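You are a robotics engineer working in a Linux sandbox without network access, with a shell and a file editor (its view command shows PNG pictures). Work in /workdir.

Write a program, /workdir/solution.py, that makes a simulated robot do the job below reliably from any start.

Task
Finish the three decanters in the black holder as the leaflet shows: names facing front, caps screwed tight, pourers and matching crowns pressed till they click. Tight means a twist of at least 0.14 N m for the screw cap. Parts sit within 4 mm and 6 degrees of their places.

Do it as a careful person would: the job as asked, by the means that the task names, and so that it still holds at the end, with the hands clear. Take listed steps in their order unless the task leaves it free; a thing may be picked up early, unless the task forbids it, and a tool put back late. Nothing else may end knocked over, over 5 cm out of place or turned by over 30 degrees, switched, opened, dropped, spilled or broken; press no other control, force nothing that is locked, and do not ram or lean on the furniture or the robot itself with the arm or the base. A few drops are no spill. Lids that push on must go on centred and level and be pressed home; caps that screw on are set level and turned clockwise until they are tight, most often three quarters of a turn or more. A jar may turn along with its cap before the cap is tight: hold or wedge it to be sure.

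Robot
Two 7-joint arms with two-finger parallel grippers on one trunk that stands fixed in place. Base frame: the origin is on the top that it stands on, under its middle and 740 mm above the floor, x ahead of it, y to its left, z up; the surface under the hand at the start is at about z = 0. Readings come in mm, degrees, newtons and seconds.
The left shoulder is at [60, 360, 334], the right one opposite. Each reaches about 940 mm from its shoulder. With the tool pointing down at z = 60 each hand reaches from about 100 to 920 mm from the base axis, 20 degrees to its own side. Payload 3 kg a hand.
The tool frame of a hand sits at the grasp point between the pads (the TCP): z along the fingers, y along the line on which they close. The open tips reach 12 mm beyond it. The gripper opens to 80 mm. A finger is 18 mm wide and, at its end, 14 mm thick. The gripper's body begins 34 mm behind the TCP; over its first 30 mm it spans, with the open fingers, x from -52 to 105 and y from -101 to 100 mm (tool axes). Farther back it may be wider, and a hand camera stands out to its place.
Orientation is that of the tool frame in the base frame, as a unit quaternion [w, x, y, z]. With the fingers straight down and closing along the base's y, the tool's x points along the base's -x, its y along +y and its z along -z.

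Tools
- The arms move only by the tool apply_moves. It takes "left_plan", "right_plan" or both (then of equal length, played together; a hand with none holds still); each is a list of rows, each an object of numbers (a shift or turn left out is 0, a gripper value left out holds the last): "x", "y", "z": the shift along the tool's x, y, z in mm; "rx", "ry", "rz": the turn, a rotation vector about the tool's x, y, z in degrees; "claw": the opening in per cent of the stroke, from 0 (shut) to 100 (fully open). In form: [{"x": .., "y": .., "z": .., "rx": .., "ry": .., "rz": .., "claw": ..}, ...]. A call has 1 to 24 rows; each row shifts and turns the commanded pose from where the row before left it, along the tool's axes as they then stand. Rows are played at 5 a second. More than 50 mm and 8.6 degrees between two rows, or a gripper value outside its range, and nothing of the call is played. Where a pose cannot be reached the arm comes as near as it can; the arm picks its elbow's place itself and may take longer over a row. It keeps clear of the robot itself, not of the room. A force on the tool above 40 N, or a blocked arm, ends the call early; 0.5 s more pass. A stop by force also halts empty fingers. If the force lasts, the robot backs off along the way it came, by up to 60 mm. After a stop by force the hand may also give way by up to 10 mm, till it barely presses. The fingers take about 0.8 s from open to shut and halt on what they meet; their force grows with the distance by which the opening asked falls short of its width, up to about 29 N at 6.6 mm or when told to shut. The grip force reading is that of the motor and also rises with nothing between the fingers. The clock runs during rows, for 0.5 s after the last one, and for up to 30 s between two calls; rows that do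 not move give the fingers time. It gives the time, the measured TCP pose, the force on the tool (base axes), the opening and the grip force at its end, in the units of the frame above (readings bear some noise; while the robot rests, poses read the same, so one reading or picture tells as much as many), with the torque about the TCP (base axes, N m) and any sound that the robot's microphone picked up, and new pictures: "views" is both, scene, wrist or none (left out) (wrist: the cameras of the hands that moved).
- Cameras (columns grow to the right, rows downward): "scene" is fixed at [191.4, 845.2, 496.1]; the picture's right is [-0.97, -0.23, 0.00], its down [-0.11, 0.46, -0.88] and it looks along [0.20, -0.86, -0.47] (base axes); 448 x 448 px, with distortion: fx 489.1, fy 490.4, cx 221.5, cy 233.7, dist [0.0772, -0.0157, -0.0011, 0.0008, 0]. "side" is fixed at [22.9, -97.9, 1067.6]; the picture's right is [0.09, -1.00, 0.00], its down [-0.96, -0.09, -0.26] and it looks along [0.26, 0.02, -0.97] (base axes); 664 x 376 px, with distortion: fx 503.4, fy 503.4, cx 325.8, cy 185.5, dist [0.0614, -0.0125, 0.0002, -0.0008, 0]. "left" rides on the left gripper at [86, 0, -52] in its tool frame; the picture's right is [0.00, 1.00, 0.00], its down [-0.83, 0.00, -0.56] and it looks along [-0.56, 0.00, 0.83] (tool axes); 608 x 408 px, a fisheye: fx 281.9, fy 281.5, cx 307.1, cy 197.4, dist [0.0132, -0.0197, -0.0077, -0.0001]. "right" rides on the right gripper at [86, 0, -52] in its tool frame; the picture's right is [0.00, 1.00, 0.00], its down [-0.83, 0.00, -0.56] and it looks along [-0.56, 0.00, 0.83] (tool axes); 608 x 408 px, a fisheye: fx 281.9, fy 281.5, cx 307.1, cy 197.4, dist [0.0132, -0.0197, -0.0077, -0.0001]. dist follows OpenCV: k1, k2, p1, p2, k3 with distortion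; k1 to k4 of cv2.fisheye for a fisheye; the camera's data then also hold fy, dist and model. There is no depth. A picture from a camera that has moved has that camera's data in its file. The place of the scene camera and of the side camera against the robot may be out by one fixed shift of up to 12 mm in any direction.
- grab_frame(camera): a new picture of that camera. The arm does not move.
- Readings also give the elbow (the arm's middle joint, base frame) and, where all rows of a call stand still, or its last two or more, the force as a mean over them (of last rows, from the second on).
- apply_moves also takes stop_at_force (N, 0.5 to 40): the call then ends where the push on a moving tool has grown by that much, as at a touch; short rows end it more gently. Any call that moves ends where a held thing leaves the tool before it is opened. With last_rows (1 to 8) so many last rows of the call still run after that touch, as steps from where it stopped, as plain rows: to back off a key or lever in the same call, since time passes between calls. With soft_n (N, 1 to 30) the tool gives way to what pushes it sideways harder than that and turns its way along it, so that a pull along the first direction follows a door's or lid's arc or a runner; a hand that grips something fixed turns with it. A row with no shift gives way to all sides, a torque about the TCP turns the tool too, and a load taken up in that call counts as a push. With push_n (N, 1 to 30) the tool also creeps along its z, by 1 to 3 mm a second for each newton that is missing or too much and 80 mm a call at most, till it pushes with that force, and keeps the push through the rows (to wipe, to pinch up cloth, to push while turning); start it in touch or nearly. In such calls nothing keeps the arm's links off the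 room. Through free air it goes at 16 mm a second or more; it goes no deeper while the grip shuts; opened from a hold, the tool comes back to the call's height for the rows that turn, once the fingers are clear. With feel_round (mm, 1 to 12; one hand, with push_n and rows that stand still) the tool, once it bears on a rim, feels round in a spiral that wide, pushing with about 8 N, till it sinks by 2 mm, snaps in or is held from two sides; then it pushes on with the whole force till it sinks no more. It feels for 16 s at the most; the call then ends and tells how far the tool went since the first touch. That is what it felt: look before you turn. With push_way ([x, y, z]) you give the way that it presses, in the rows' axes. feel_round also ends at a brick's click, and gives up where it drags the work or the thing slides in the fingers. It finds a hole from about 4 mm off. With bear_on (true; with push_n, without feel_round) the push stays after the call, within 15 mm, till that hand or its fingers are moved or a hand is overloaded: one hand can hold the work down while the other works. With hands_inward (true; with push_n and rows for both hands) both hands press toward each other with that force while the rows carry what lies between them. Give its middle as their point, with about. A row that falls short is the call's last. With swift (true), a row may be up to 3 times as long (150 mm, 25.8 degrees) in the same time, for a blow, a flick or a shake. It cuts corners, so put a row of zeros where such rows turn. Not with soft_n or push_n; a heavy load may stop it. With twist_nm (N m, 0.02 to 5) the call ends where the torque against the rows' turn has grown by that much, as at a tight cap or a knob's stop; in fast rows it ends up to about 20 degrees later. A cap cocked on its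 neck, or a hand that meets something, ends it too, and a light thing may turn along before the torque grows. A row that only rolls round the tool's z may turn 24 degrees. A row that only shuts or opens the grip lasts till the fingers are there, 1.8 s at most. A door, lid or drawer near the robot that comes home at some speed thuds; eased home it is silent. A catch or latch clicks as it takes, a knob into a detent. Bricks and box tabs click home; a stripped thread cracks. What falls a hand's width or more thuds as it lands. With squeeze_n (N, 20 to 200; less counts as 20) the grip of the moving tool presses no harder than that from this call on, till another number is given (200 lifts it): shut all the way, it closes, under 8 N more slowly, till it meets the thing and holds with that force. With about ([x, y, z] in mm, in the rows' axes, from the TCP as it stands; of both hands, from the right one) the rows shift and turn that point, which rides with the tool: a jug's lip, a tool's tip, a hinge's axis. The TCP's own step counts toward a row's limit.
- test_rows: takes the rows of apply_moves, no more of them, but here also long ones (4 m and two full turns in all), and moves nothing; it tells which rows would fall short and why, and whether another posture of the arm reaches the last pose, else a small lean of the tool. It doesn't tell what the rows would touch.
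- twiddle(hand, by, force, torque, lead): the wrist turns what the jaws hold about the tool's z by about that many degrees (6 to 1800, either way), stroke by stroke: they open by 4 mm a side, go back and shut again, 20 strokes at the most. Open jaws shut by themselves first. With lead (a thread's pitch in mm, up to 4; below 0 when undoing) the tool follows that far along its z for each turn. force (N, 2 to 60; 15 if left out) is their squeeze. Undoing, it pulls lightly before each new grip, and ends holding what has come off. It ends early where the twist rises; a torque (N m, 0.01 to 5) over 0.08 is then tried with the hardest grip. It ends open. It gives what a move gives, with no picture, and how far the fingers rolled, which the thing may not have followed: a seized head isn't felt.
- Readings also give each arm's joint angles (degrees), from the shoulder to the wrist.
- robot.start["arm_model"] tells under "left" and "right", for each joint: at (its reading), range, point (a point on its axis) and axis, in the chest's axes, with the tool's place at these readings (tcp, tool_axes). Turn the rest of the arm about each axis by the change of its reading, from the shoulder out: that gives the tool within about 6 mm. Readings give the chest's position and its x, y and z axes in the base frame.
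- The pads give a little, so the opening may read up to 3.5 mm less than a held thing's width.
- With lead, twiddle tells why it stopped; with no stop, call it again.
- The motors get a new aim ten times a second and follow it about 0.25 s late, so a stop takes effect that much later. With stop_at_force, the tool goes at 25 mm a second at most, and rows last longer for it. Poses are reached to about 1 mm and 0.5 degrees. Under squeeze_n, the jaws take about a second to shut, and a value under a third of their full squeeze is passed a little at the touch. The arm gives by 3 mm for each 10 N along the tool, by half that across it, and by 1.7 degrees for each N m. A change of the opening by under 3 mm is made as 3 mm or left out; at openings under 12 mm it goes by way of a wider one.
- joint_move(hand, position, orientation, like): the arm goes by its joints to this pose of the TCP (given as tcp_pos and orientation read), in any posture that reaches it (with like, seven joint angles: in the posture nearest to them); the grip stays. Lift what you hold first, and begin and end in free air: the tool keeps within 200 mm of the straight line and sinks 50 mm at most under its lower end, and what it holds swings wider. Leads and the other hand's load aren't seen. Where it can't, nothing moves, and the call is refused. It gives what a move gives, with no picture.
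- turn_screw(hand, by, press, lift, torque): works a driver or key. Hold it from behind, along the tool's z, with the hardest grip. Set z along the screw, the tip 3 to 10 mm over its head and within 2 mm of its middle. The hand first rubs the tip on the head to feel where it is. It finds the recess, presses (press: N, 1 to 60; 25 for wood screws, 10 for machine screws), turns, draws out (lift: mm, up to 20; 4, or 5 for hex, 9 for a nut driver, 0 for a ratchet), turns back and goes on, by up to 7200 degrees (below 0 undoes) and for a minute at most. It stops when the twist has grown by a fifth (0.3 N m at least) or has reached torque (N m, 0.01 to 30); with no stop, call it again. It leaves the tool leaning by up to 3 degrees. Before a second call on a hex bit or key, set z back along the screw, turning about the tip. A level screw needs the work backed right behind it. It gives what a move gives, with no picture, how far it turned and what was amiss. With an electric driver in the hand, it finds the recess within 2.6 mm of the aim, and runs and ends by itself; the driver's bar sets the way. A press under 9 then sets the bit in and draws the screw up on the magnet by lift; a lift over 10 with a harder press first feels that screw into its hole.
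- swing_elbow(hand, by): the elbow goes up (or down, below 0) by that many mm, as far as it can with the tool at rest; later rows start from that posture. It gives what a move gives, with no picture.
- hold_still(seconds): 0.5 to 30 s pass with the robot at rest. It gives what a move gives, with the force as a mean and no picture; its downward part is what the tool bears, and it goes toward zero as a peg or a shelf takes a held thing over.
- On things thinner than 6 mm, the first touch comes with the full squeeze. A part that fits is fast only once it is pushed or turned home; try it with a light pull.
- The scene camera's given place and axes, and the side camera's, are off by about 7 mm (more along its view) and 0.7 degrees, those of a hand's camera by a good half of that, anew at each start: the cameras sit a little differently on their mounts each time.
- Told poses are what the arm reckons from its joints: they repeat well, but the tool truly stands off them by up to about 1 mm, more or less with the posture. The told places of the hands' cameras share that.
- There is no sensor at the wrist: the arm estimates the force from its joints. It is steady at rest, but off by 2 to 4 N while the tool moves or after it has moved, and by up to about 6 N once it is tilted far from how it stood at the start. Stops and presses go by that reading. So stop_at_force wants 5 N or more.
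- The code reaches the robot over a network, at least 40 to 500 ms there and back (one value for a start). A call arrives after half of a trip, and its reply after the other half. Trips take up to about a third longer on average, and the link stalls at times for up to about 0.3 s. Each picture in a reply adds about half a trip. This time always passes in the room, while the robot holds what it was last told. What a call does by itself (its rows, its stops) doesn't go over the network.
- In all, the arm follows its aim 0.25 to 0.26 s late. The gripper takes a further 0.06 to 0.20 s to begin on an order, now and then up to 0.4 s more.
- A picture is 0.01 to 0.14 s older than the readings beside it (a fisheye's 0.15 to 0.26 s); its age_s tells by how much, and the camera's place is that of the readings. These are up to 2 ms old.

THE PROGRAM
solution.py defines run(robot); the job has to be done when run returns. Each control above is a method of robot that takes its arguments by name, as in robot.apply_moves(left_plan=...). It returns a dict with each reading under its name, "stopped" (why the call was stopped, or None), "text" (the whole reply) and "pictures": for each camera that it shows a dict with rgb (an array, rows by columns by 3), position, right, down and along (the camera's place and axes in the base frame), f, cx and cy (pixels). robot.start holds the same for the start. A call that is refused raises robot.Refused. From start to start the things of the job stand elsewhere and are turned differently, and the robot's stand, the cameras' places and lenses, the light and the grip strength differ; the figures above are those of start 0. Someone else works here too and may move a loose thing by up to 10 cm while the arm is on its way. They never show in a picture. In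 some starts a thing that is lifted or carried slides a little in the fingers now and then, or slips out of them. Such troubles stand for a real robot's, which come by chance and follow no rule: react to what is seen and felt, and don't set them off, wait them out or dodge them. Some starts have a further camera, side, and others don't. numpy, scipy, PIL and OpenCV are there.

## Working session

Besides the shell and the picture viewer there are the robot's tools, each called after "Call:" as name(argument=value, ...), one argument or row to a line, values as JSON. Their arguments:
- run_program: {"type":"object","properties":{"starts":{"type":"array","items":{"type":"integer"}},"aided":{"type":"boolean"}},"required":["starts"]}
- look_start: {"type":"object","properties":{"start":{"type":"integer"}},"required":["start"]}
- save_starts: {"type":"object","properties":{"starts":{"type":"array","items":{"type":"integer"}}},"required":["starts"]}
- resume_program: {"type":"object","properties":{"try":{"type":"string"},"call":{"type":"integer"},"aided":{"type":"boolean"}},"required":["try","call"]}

Start 0 reads:
time: 0.0
left_tcp_pos: [668.9, 6.3, 265.7]
left_orientation: [0.0, 0.0, 1.0, 0.0]
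left_contact_force: [0.0, 0.0, 0.0]
left_torque: [0.0, 0.0, 0.0]
left_gripper_width: 79.9
left_grasp_force: 0.3
left_joint angles: [28.9, 31.1, 1.7, 84.2, -0.9, 64.7, 30.7]
left_elbow: [263.9, 245.1, 561.9]
right_tcp_pos: [415.9, -402.9, 354.3]
right_orientation: [0.0, 0.0, 1.0, 0.0]
right_contact_force: [0.0, 0.0, 0.0]
right_torque: [0.0, 0.0, 0.0]
right_gripper_width: 79.9
right_grasp_force: 0.1
right_joint angles: [-6.6, -35.1, -0.2, 148.8, -0.2, 66.3, -6.7]
right_elbow: [-54.3, -347.0, 640.2]
chest position: [0.1, -0.0, 333.9]
chest axes: [[1.0, 0.0, 0.0], [0.0, 1.0, 0.0], [0.0, 0.0, 1.0]]
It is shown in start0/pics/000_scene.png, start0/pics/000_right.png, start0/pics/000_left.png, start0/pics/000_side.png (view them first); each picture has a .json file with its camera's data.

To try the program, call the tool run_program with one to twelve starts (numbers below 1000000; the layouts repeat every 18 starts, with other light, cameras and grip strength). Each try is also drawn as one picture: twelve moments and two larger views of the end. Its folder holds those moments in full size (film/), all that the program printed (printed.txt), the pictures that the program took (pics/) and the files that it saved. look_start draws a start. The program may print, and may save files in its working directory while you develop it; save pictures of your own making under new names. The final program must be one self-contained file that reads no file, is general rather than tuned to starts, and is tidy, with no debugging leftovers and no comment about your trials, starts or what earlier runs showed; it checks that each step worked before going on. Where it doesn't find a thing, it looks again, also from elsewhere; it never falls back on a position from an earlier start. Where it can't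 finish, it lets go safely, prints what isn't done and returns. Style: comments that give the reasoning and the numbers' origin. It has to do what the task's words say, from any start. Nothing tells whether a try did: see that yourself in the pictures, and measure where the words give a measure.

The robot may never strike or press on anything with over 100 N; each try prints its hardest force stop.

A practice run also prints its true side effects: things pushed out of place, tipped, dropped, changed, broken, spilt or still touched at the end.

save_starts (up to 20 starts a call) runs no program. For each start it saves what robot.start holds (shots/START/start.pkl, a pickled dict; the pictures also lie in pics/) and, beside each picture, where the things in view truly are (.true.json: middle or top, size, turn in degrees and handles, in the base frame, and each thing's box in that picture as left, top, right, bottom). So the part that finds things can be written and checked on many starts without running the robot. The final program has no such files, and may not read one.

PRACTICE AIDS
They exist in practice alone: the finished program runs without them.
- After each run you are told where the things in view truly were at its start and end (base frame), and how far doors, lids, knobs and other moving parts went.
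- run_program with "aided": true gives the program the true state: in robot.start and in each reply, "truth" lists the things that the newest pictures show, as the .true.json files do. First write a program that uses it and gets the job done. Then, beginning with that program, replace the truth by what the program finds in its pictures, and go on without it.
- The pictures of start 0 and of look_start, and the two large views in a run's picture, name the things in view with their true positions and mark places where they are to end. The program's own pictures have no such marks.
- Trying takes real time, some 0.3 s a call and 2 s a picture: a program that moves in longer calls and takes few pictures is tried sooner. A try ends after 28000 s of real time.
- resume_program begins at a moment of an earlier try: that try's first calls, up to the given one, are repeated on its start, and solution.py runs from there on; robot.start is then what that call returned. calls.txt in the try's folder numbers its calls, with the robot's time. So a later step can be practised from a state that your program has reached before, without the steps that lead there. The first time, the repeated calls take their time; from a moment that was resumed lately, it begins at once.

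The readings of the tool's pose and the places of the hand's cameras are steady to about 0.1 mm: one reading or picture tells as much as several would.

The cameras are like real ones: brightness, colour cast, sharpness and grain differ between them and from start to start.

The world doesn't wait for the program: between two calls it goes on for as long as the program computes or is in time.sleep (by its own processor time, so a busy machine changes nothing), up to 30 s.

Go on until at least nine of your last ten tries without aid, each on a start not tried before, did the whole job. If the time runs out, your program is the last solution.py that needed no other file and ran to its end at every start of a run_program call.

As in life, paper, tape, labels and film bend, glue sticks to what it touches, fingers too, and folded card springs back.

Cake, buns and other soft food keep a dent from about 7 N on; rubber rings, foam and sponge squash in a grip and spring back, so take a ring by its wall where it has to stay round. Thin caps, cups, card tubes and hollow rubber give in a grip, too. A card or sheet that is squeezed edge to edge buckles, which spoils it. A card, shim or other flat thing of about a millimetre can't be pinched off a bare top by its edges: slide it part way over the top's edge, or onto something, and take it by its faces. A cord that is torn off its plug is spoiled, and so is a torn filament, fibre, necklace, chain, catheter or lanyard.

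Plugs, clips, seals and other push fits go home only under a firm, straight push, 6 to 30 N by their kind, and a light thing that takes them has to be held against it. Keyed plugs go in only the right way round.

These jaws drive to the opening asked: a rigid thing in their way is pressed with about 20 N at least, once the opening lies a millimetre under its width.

```bash
cd /workdir; ls -laR . | head -60; nproc; free -g; python3 -V; python3 -c "import cv2, numpy, scipy; print(cv2.__version__, numpy.__version__, scipy.__version__)"; pip list 2>/dev/null
```

```text
.:
total 16
drwxr-xr-x  4 agent agent 4096 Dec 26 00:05 .
drwxr-xr-x 22 root  root  4096 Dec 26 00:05 ..
drwxr-xr-x  2 agent agent 4096 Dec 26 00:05 pics
drwxr-xr-x  3 agent agent 4096 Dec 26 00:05 start0

./pics:
total 8
drwxr-xr-x 2 agent agent 4096 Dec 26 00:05 .
drwxr-xr-x 4 agent agent 4096 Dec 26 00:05 ..

./start0:
total 12
drwxr-xr-x 3 agent agent 4096 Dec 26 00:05 .
drwxr-xr-x 4 agent agent 4096 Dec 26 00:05 ..
drwxr-xr-x 2 agent agent 4096 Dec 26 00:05 pics

./start0/pics:
total 1352
drwxr-xr-x 2 agent agent   4096 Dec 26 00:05 .
drwxr-xr-x 3 agent agent   4096 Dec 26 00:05 ..
-rw-r--r-- 1 agent agent    268 Jan  1  1970 000_left.json
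-rw-r--r-- 1 agent agent 318842 Jan  1  1970 000_left.png
-rw-r--r-- 1 agent agent    271 Jan  1  1970 000_right.json
-rw-r--r-- 1 agent agent 316120 Jan  1  1970 000_right.png
-rw-r--r-- 1 agent agent    274 Jan  1  1970 000_scene.json
-rw-r--r-- 1 agent agent 330334 Jan  1  1970 000_scene.png
-rw-r--r-- 1 agent agent    273 Jan  1  1970 000_side.json
-rw-r--r-- 1 agent agent 388855 Jan  1  1970 000_side.png
2
               total        used        free      shared  buff/cache   available
Mem:               3           0           3           0           0           3
Swap:              0           0           0
Python 3.13.15
4.12.0 2.3.5 1.16.1
```

View /workdir/start0/pics/000_scene.png

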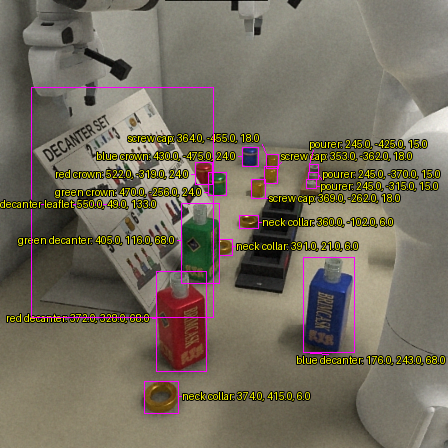

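View /workdir/start0/pics/000_right.png

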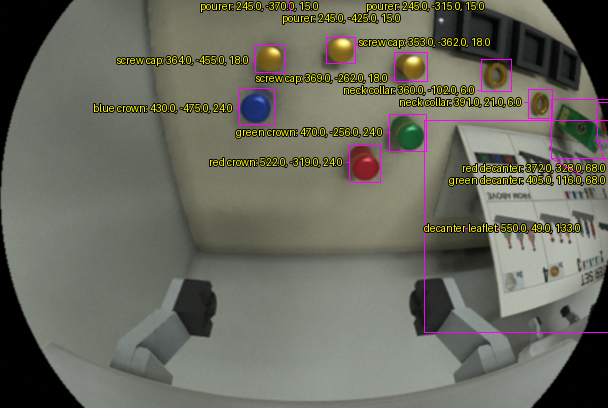

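View /workdir/start0/pics/000_left.png

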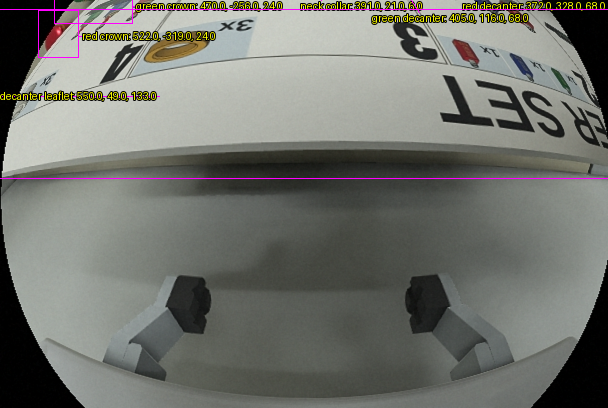

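View /workdir/start0/pics/000_side.png

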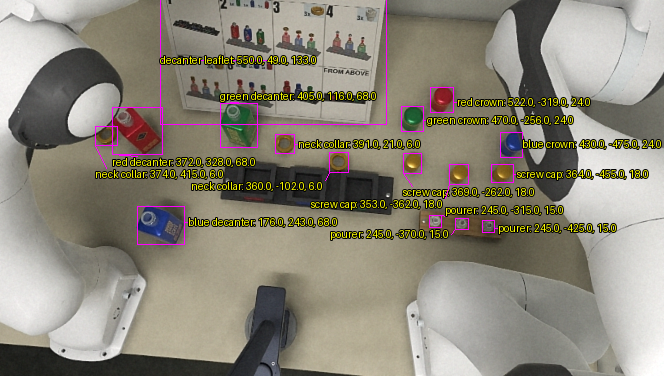

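Call:
save_starts(
  starts=[0,1,2,3,4,5,6,7,8,9,10,11,12,13,14,15,16,17],
)

```text
shots/0: start.pkl, pics/000_scene.true.json, pics/000_right.true.json, pics/000_left.true.json, pics/000_side.true.json
shots/1: start.pkl, pics/000_scene.true.json, pics/000_right.true.json, pics/000_left.true.json, pics/000_side.true.json
shots/2: start.pkl, pics/000_scene.true.json, pics/000_right.true.json, pics/000_left.true.json, pics/000_side.true.json
shots/3: start.pkl, pics/000_scene.true.json, pics/000_right.true.json, pics/000_left.true.json, pics/000_side.true.json
shots/4: start.pkl, pics/000_scene.true.json, pics/000_right.true.json, pics/000_left.true.json, pics/000_side.true.json
shots/5: start.pkl, pics/000_scene.true.json, pics/000_right.true.json, pics/000_left.true.json, pics/000_side.true.json
shots/6: start.pkl, pics/000_scene.true.json, pics/000_right.true.json, pics/000_left.true.json, pics/000_side.true.json
shots/7: start.pkl, pics/000_scene.true.json, pics/000_right.true.json, pics/000_left.true.json, pics/000_side.true.json
shots/8: start.pkl, pics/000_scene.true.json, pics/000_right.true.json, pics/000_left.true.json, pics/000_side.true.json
shots/9: start.pkl, pics/000_scene.true.json, pics/000_right.true.json, pics/000_left.true.json, pics/000_side.true.json
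shots/10: start.pkl, pics/000_scene.true.json, pics/000_right.true.json, pics/000_left.true.json, pics/000_side.true.json
shots/11: start.pkl, pics/000_scene.true.json, pics/000_right.true.json, pics/000_left.true.json, pics/000_side.true.json
shots/12: start.pkl, pics/000_scene.true.json, pics/000_right.true.json, pics/000_left.true.json, pics/000_side.true.json
shots/13: start.pkl, pics/000_scene.true.json, pics/000_right.true.json, pics/000_left.true.json, pics/000_side.true.json
shots/14: start.pkl, pics/000_scene.true.json, pics/000_right.true.json, pics/000_left.true.json, pics/000_side.true.json
shots/15: start.pkl, pics/000_scene.true.json, pics/000_right.true.json, pics/000_left.true.json, pics/000_side.true.json
shots/16: start.pkl, pics/000_scene.true.json, pics/000_right.true.json, pics/000_left.true.json, pics/000_side.true.json
shots/17: start.pkl, pics/000_scene.true.json, pics/000_right.true.json, pics/000_left.true.json, pics/000_side.true.json
```

```bash
cd /workdir; cat start0/pics/*.json; ls -R shots | head -40
```

```text
{"position": [582.5, 6.4, 317.9], "right": [0.0006, 1.0, 0.0013], "down": [0.8271, -0.0012, 0.5621], "along": [0.5621, 0.0008, -0.8271], "f": 281.9, "cx": 307.1, "cy": 197.4, "fy": 281.5, "dist": [0.0132, -0.0197, -0.0077, -0.0001], "model": "fisheye", "age_s": 0.232}{"position": [328.6, -402.1, 406.3], "right": [-0.0001, 1.0, 0.001], "down": [0.8273, -0.0006, 0.5618], "along": [0.5618, 0.0008, -0.8273], "f": 281.9, "cx": 307.1, "cy": 197.4, "fy": 281.5, "dist": [0.0132, -0.0197, -0.0077, -0.0001], "model": "fisheye", "age_s": 0.188}{"position": [191.4, 845.2, 496.1], "right": [-0.9731, -0.2302, 0.0], "down": [-0.1093, 0.462, -0.8801], "along": [0.2026, -0.8565, -0.4747], "f": 489.1, "cx": 221.5, "cy": 233.7, "fy": 490.4, "dist":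 [0.0772, -0.0157, -0.0011, 0.0008, 0], "model": "radial", "age_s": 0.069}{"position": [22.9, -97.9, 1067.6], "right": [0.0949, -0.9955, 0.0], "down": [-0.9608, -0.0916, -0.2618], "along": [0.2607, 0.0249, -0.9651], "f": 503.4, "cx": 325.8, "cy": 185.5, "fy": 503.4, "dist": [0.0614, -0.0125, 0.0002, -0.0008, 0], "model": "radial", "age_s": 0.08}shots:
0
1
10
11
12
13
14
15
16
17
2
3
4
5
6
7
8
9

shots/0:
pics
start.pkl

shots/0/pics:
000_left.json
000_left.png
000_left.true.json
000_right.json
000_right.png
000_right.true.json
000_scene.json
000_scene.png
000_scene.true.json
000_side.json
000_side.png
000_side.true.json

shots/1:
pics
```

```bash
cd /workdir; cat shots/0/pics/000_side.true.json; echo; python3 -c "
import pickle
s=pickle.load(open('shots/0/start.pkl','rb'))
for k,v in s.items():
    if k=='pictures':
        for c,p in v.items(): print(c,{kk:(vv if kk!='rgb' else vv.shape) for kk,vv in p.items()})
    else: print(k,repr(v))
"; for i in $(seq 0 17); do ls shots/$i/pics/*.png | tr '\n' ' '; echo; done
```

```text
{"time_s": 0.0, "things": [{"name": "red decanter", "centre": [372.0, 328.0, 68.0], "size": [52.0, 52.0, 136.0], "yaw": -131.0, "tilt": 0, "foot_top_z": [0.0, 136.0], "box": [112, 107, 162, 154]}, {"name": "neck collar", "centre": [374.0, 415.0, 6.0], "size": [42.0, 42.0, 12.0], "yaw": 127.0, "tilt": 0, "foot_top_z": [0.0, 12.0], "box": [95, 126, 117, 145]}, {"name": "blue decanter", "centre": [176.0, 243.0, 68.0], "size": [52.0, 52.0, 136.0], "yaw": -12.0, "tilt": 0, "foot_top_z": [0.0, 136.0], "box": [137, 206, 184, 244]}, {"name": "neck collar", "centre": [391.0, 21.0, 6.0], "size": [42.0, 42.0, 12.0], "yaw": 74.0, "tilt": 0, "foot_top_z": [0.0, 12.0], "box": [275, 134, 294, 153]}, {"name": "green decanter", "centre": [405.0, 116.0, 68.0], "size":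 [52.0, 52.0, 136.0], "yaw": -102.0, "tilt": 0, "foot_top_z": [0.0, 136.0], "box": [220, 103, 257, 147]}, {"name": "neck collar", "centre": [360.0, -102.0, 6.0], "size": [42.0, 42.0, 12.0], "yaw": -38.0, "tilt": 0, "foot_top_z": [0.0, 12.0], "box": [329, 152, 348, 172]}, {"name": "pourer", "centre": [245.0, -315.0, 15.0], "size": [24.0, 24.0, 27.0], "yaw": -90.0, "tilt": 0, "foot_top_z": [2.0, 29.0], "box": [429, 215, 441, 227]}, {"name": "screw cap", "centre": [369.0, -262.0, 18.0], "size": [33.0, 33.0, 35.0], "yaw": -91.0, "tilt": 0, "foot_top_z": [0.0, 35.0], "box": [403, 153, 421, 173]}, {"name": "red crown", "centre": [522.0, -319.0, 24.0], "size": [42.0, 42.0, 47.0], "yaw": 18.0, "tilt": 0, "foot_top_z": [0.0, 47.0], "box": [430, 87, 453, 112]}, {"name": "pourer", "centre": [245.0, -370.0, 15.0], "size": [24.0, 24.0, 27.0], "yaw": -90.0, "tilt": 0, "foot_top_z": [2.0, 29.0], "box": [455, 218, 468, 229]}, {"name": "screw cap", "centre": [353.0, -362.0, 18.0], "size": [33.0, 33.0, 35.0], "yaw": -117.0, "tilt": 0, "foot_top_z": [0.0, 35.0], "box": [449, 164, 468, 184]}, {"name": "blue crown", "centre": [430.0, -475.0, 24.0], "size": [42.0, 42.0, 47.0], "yaw": -102.0, "tilt": 0, "foot_top_z": [0.0, 47.0], "box": [500, 132, 522, 157]}, {"name": "pourer", "centre": [245.0, -425.0, 15.0], "size": [24.0, 24.0, 27.0], "yaw": -90.0, "tilt": 0, "foot_top_z": [2.0, 29.0], "box": [482, 220, 494, 232]}, {"name": "screw cap", "centre": [364.0, -455.0, 18.0], "size": [33.0, 33.0, 35.0], "yaw": 25.0, "tilt": 0, "foot_top_z": [0.0, 35.0], "box": [491, 164, 513, 182]}, {"name": "green crown", "centre": [470.0, -256.0, 24.0], "size": [42.0, 42.0, 47.0], "yaw": -91.0, "tilt": 0, "foot_top_z": [0.0, 47.0], "box": [401, 106, 423, 131]}, {"name": "decanter leaflet", "centre": [550.0, 49.0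, 133.0], "size": [420.0, 193.0, 265.0], "yaw": -89.0, "tilt": 0, "foot_top_z": [0.0, 265.0], "box": [160, -8, 386, 124]}]}
stopped None
text 'time: 0.0\nleft_tcp_pos: [668.9, 6.3, 265.7]\nleft_orientation: [0.0, 0.0, 1.0, 0.0]\nleft_contact_force: [0.0, 0.0, 0.0]\nleft_torque: [0.0, 0.0, 0.0]\nleft_gripper_width: 79.9\nleft_grasp_force: 0.3\nleft_joint angles: [28.9, 31.1, 1.7, 84.2, -0.9, 64.7, 30.7]\nleft_elbow: [263.9, 245.1, 561.9]\nright_tcp_pos: [415.9, -402.9, 354.3]\nright_orientation: [0.0, 0.0, 1.0, 0.0]\nright_contact_force: [0.0, 0.0, 0.0]\nright_torque: [0.0, 0.0, 0.0]\nright_gripper_width: 79.9\nright_grasp_force: 0.1\nright_joint angles: [-6.6, -35.1, -0.2, 148.8, -0.2, 66.3, -6.7]\nright_elbow: [-54.3, -347.0, 640.2]\nchest position: [0.1, -0.0, 333.9]\nchest axes: [[1.0, 0.0, 0.0], [0.0, 1.0, 0.0], [0.0, 0.0, 1.0]]'
time 0.0
left_tcp_pos [668.9, 6.3, 265.7]
left_orientation [0.0, 0.0, 1.0, 0.0]
left_contact_force [0.0, 0.0, 0.0]
left_torque [0.0, 0.0, 0.0]
left_gripper_width 79.9
left_grasp_force 0.3
left_joint angles [28.9, 31.1, 1.7, 84.2, -0.9, 64.7, 30.7]
left_elbow [263.9, 245.1, 561.9]
right_tcp_pos [415.9, -402.9, 354.3]
right_orientation [0.0, 0.0, 1.0, 0.0]
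right_contact_force [0.0, 0.0, 0.0]
right_torque [0.0, 0.0, 0.0]
right_gripper_width 79.9
right_grasp_force 0.1
right_joint angles [-6.6, -35.1, -0.2, 148.8, -0.2, 66.3, -6.7]
right_elbow [-54.3, -347.0, 640.2]
chest position [0.1, -0.0, 333.9]
chest axes [[1.0, 0.0, 0.0], [0.0, 1.0, 0.0], [0.0, 0.0, 1.0]]
scene {'position': array([191.4, 845.2, 496.1]), 'right': array([-0.9731, -0.2302,  0.    ]), 'down': array([-0.1093,  0.462 , -0.8801]), 'along': array([ 0.2026, -0.8565, -0.4747]), 'f': 489.1, 'cx': 221.5, 'cy': 233.7, 'fy': 490.4, 'dist': array([ 0.0772, -0.0157, -0.0011,  0.0008,  0.    ]), 'model': 'radial', 'age_s': 0.069, 'rgb': (448, 448, 3)}
right {'position': array([ 328.6, -402.1,  406.3]), 'right': array([-1.e-04,  1.e+00,  1.e-03]), 'down': array([ 8.273e-01, -6.000e-04,  5.618e-01]), 'along': array([ 5.618e-01,  8.000e-04, -8.273e-01]), 'f': 281.9, 'cx': 307.1, 'cy': 197.4, 'fy': 281.5, 'dist': array([ 0.0132, -0.0197, -0.0077, -0.0001]), 'model': 'fisheye', 'age_s': 0.188, 'rgb': (408, 608, 3)}
left {'position': array([582.5,   6.4, 317.9]), 'right': array([6.0e-04, 1.0e+00, 1.3e-03]), 'down': array([ 0.8271, -0.0012,  0.5621]), 'along': array([ 5.621e-01,  8.000e-04, -8.271e-01]), 'f': 281.9, 'cx': 307.1, 'cy': 197.4, 'fy': 281.5, 'dist': array([ 0.0132, -0.0197, -0.0077, -0.0001]), 'model': 'fisheye', 'age_s': 0.232, 'rgb': (408, 608, 3)}
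side {'position': array([  22.9,  -97.9, 1067.6]), 'right': array([ 0.0949, -0.9955,  0.    ]), 'down': array([-0.9608, -0.0916, -0.2618]), 'along': array([ 0.2607,  0.0249, -0.9651]), 'f': 503.4, 'cx': 325.8, 'cy': 185.5, 'fy': 503.4, 'dist': array([ 0.0614, -0.0125,  0.0002, -0.0008,  0.    ]), 'model': 'radial', 'age_s': 0.08, 'rgb': (376, 664, 3)}
arm_model {'left': {'at': [28.85, 31.08, 1.66, 84.23, -0.95, 64.7, 30.67], 'range': [[-164.0, 164.0], [-99.0, 99.0], [-164.0, 164.0], [6.0, 174.0], [-164.0, 164.0], [-33.0, 179.0], [-209.0, 119.0]], 'point': [[60.0, 360.0, 0.0], [60.0, 360.0, 0.0], [202.9, 281.3, 270.7], [263.6, 245.1, 228.1], [593.2, 51.1, 138.6], [593.2, 51.1, 138.6], [668.9, 6.2, 31.7]], 'axis': [[0.0, 0.0, -1.0], [0.4826, 0.8759, 0.0], [-0.4521, 0.2491, -0.8565], [0.5041, 0.8635, -0.015], [-0.7776, 0.4613, 0.4272], [0.5102, 0.86, 0.0], [-0.0002, 0.0002, 1.0]], 'slides': [False, False, False, False, False, False, False], 'tcp': [668.9, 6.2, -68.3], 'tool_axes': [[-1.0, 0.0001, -0.0002], [0.0001, 1.0, -0.0002], [0.0002, -0.0002, -1.0]]}, 'right': {'at': [-6.58, -35.1, -0.23, 148.8, -0.16, 66.32, -6.73], 'range': [[-164.0, 164.0], [-99.0, 99.0], [-164.0, 164.0], [6.0, 174.0], [-164.0, 164.0], [-33.0, 179.0], [-209.0, 119.0]], 'point': [[60.0, -360.0, 0.0], [60.0, -360.0, 0.0], [-120.5, -339.2, 258.6], [-53.5, -347.2, 306.0], [328.6, -392.4, 227.3], [328.6, -392.4, 227.3], [416.0, -402.7, 120.2]], 'axis': [[0.0, 0.0, 1.0], [0.1146, 0.9934, 0.0], [-0.5713, 0.0659, 0.8181], [0.1179, 0.993, 0.0023], [0.9095, -0.107, -0.4018], [0.1167, 0.9932, -0.0003], [-0.0002, -0.0003, -1.0]], 'slides': [False, False, False, False, False, False, False], 'tcp': [416.0, -402.7, 20.2], 'tool_axes': [[-1.0, -0.0005, 0.0002], [-0.0005, 1.0, -0.0003], [-0.0002, -0.0003, -1.0]]}}
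shots/0/pics/000_left.png shots/0/pics/000_right.png shots/0/pics/000_scene.png shots/0/pics/000_side.png 
shots/1/pics/000_left.png shots/1/pics/000_right.png shots/1/pics/000_scene.png shots/1/pics/000_side.png 
shots/2/pics/000_left.png shots/2/pics/000_right.png shots/2/pics/000_scene.png shots/2/pics/000_side.png 
shots/3/pics/000_left.png shots/3/pics/000_right.png shots/3/pics/000_scene.png shots/3/pics/000_side.png 
shots/4/pics/000_left.png shots/4/pics/000_right.png shots/4/pics/000_scene.png shots/4/pics/000_side.png 
shots/5/pics/000_left.png shots/5/pics/000_right.png shots/5/pics/000_scene.png shots/5/pics/000_side.png 
shots/6/pics/000_left.png shots/6/pics/000_right.png shots/6/pics/000_scene.png shots/6/pics/000_side.png 
shots/7/pics/000_left.png shots/7/pics/000_right.png shots/7/pics/000_scene.png shots/7/pics/000_side.png 
shots/8/pics/000_left.png shots/8/pics/000_right.png shots/8/pics/000_scene.png shots/8/pics/000_side.png 
shots/9/pics/000_left.png shots/9/pics/000_right.png shots/9/pics/000_scene.png shots/9/pics/000_side.png 
shots/10/pics/000_left.png shots/10/pics/000_right.png shots/10/pics/000_scene.png shots/10/pics/000_side.png 
shots/11/pics/000_left.png shots/11/pics/000_right.png shots/11/pics/000_scene.png shots/11/pics/000_side.png 
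shots/12/pics/000_left.png shots/12/pics/000_right.png shots/12/pics/000_scene.png shots/12/pics/000_side.png 
shots/13/pics/000_left.png shots/13/pics/000_right.png shots/13/pics/000_scene.png shots/13/pics/000_side.png 
shots/14/pics/000_left.png shots/14/pics/000_right.png shots/14/pics/000_scene.png shots/14/pics/000_side.png 
shots/15/pics/000_left.png shots/15/pics/000_right.png shots/15/pics/000_scene.png shots/15/pics/000_side.png 
shots/16/pics/000_left.png shots/16/pics/000_right.png shots/16/pics/000_scene.png shots/16/pics/000_side.png 
shots/17/pics/000_left.png shots/17/pics/000_right.png shots/17/pics/000_scene.png shots/17/pics/000_side.png 
```

```bash
cd /workdir; mkdir -p tmp; cat > tmp/mont.py <<'E'
import pickle, numpy as np, cv2, sys
def load(i): return pickle.load(open(f'shots/{i}/start.pkl','rb'))
for cam in ['side','scene']:
    ims=[]
    for i in range(18):
        im=load(i)['pictures'][cam]['rgb'][:,:,::-1].copy()
        cv2.putText(im,str(i),(5,25),0,0.9,(0,0,255),2); ims.append(im)
    if cam=='side':
        for k in range(3):
            cv2.imwrite(f'tmp/m_{cam}{k}.png',np.vstack([np.hstack(ims[k*6+r*2:k*6+r*2+2]) for r in range(3)]))
    else:
        for k in range(2):
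            cv2.imwrite(f'tmp/m_{cam}{k}.png',np.vstack([np.hstack(ims[k*9+r*3:k*9+r*3+3]) for r in range(3)]))
for i in range(18):
    s=load(i); print(i,s['left_tcp_pos'],s['right_tcp_pos'],s['left_orientation'],s['right_orientation'],s['chest position'],[ (c,p['position'].tolist(),p['rgb'].shape,p['f']) for c,p in s['pictures'].items() if c in('scene','side')])
E
python3 tmp/mont.py
```

```text
0 [668.9, 6.3, 265.7] [415.9, -402.9, 354.3] [0.0, 0.0, 1.0, 0.0] [0.0, 0.0, 1.0, 0.0] [0.1, -0.0, 333.9] [('scene', [191.4, 845.2, 496.1], (448, 448, 3), 489.1), ('side', [22.9, -97.9, 1067.6], (376, 664, 3), 503.4)]
1 [616.7, 196.5, 296.5] [441.9, -323.9, 256.7] [-0.001, 0.001, 1.0, 0.0] [0.0, 0.0, 1.0, 0.0] [-0.2, 0.1, 333.9] [('scene', [-88.6, 7.4, 874.8], (448, 448, 3), 206.9), ('side', [98.0, -11.3, 1092.7], (376, 664, 3), 435.4)]
2 [612.2, -0.8, 303.6] [422.2, -501.3, 355.0] [0.0, 0.0, 1.0, 0.0] [-0.001, -0.001, 1.0, 0.0] [-0.1, 0.1, 333.9] [('scene', [187.1, 738.3, 515.0], (448, 448, 3), 578.3), ('side', [-4.6, -187.3, 1019.8], (376, 664, 3), 472.5)]
3 [664.0, 183.5, 346.7] [523.7, -334.7, 251.8] [0.0, 0.0, 1.0, 0.0] [0.0, 0.0, 1.0, 0.0] [-0.0, -0.2, 333.9] [('scene', [578.3, 913.9, 525.2], (448, 448, 3), 610.6), ('side', [-142.0, -111.6, 1371.6], (376, 664, 3), 503.4)]
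4 [605.2, 169.1, 355.4] [603.2, -274.3, 276.8] [0.0, 0.0, 1.0, 0.0] [0.0, 0.0, 1.0, 0.0] [0.0, 0.1, 334.2] [('scene', [327.3, 811.0, 469.5], (448, 448, 3), 443.9), ('side', [-39.1, 24.4, 978.7], (376, 664, 3), 386.2)]
5 [545.2, -48.0, 346.1] [322.2, -461.1, 303.6] [0.0, 0.0, 1.0, 0.0] [0.0, -0.001, 1.0, 0.0] [0.0, -0.1, 333.9] [('scene', [278.4, 853.1, 499.5], (448, 448, 3), 607.9), ('side', [-38.3, -24.9, 1089.7], (376, 664, 3), 503.4)]
6 [647.8, -1.4, 322.4] [473.0, -428.0, 346.1] [0.0, 0.0, 1.0, 0.0] [0.0, 0.0, 1.0, 0.0] [-0.0, -0.0, 333.9] [('scene', [-89.7, 2.0, 873.6], (448, 448, 3), 201.3), ('side', [207.7, -168.7, 1090.6], (376, 664, 3), 374.1)]
7 [548.9, -108.3, 290.6] [445.4, -502.9, 326.9] [0.0, 0.0, 1.0, 0.0] [0.0, 0.0, 1.0, 0.0] [0.1, 0.1, 333.7] [('scene', [406.7, 823.5, 387.0], (448, 448, 3), 610.6), ('side', [61.4, -180.5, 1074.8], (376, 664, 3), 503.4)]
8 [485.4, -3.6, 297.7] [326.5, -430.9, 343.8] [0.0, 0.0, 1.0, 0.0] [0.0, -0.001, 1.0, -0.003] [0.1, 0.1, 334.1] [('scene', [-90.0, -0.9, 873.4], (448, 448, 3), 196.4), ('side', [79.6, -109.0, 1108.7], (376, 664, 3), 503.4)]
9 [630.4, 119.9, 347.8] [505.8, -441.4, 276.6] [0.0, 0.0, 1.0, 0.0] [0.0, -0.002, 1.0, 0.0] [-0.1, -0.0, 333.8] [('scene', [-88.1, 3.3, 875.0], (448, 448, 3), 198.8), ('side', [382.5, -24.3, 1112.0], (376, 664, 3), 379.3)]
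10 [678.6, 23.5, 312.2] [419.3, -417.2, 260.7] [0.0, 0.0, 1.0, -0.001] [0.001, -0.001, 1.0, -0.001] [-0.1, 0.1, 334.0] [('scene', [322.4, 1087.2, 636.1], (448, 448, 3), 610.6), ('side', [-9.7, -52.0, 1011.1], (376, 664, 3), 408.4)]
11 [535.9, -19.8, 286.9] [345.6, -436.3, 327.7] [0.0, 0.0, 1.0, 0.0] [-0.001, 0.0, 1.0, 0.0] [0.0, -0.1, 334.0] [('scene', [358.0, 750.7, 535.9], (448, 448, 3), 558.1), ('side', [-75.3, 5.7, 1049.2], (376, 664, 3), 470.2)]
12 [549.7, -106.9, 285.2] [364.4, -447.9, 312.3] [0.0, 0.0, 1.0, 0.0] [0.0, 0.0, 1.0, 0.0] [-0.0, 0.1, 334.0] [('scene', [-89.8, -9.0, 874.0], (448, 448, 3), 200.9), ('side', [107.9, -71.2, 1063.7], (376, 664, 3), 399.4)]
13 [598.7, -37.2, 251.7] [441.4, -435.8, 343.1] [0.001, 0.001, 1.0, 0.001] [0.0, 0.0, 1.0, 0.0] [0.0, 0.1, 334.1] [('scene', [284.5, 810.6, 370.4], (448, 448, 3), 542.4), ('side', [45.3, -106.6, 1062.8], (376, 664, 3), 503.4)]
14 [546.2, 136.4, 254.3] [435.3, -301.3, 259.9] [0.0, 0.0, 1.0, 0.0] [0.0, 0.0, 1.0, 0.0] [0.1, -0.1, 334.1] [('scene', [288.0, 908.9, 501.3], (448, 448, 3), 535.6), ('side', [20.1, 55.7, 1074.4], (376, 664, 3), 475.7)]
15 [549.9, 103.0, 250.5] [441.3, -415.3, 348.5] [-0.001, 0.003, 1.0, 0.002] [0.001, -0.001, 1.0, 0.0] [0.0, -0.0, 333.8] [('scene', [103.4, 686.3, 787.1], (448, 448, 3), 610.6), ('side', [249.4, -112.5, 1452.3], (376, 664, 3), 470.3)]
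16 [523.3, -31.4, 266.8] [454.9, -493.9, 302.4] [0.0, 0.0, 1.0, 0.0] [0.0, 0.0, 1.0, 0.0] [0.0, 0.1, 333.9] [('scene', [283.9, 815.5, 510.3], (448, 448, 3), 547.6), ('side', [30.9, -90.6, 1112.6], (376, 664, 3), 503.4)]
17 [581.7, 240.3, 247.0] [486.2, -219.8, 315.5] [0.0, 0.001, 1.0, 0.0] [0.0, 0.0, 1.0, 0.0] [0.0, -0.1, 334.0] [('scene', [119.0, 929.3, 399.1], (448, 448, 3), 610.6), ('side', [-34.3, 85.9, 1064.5], (376, 664, 3), 469.3)]
```

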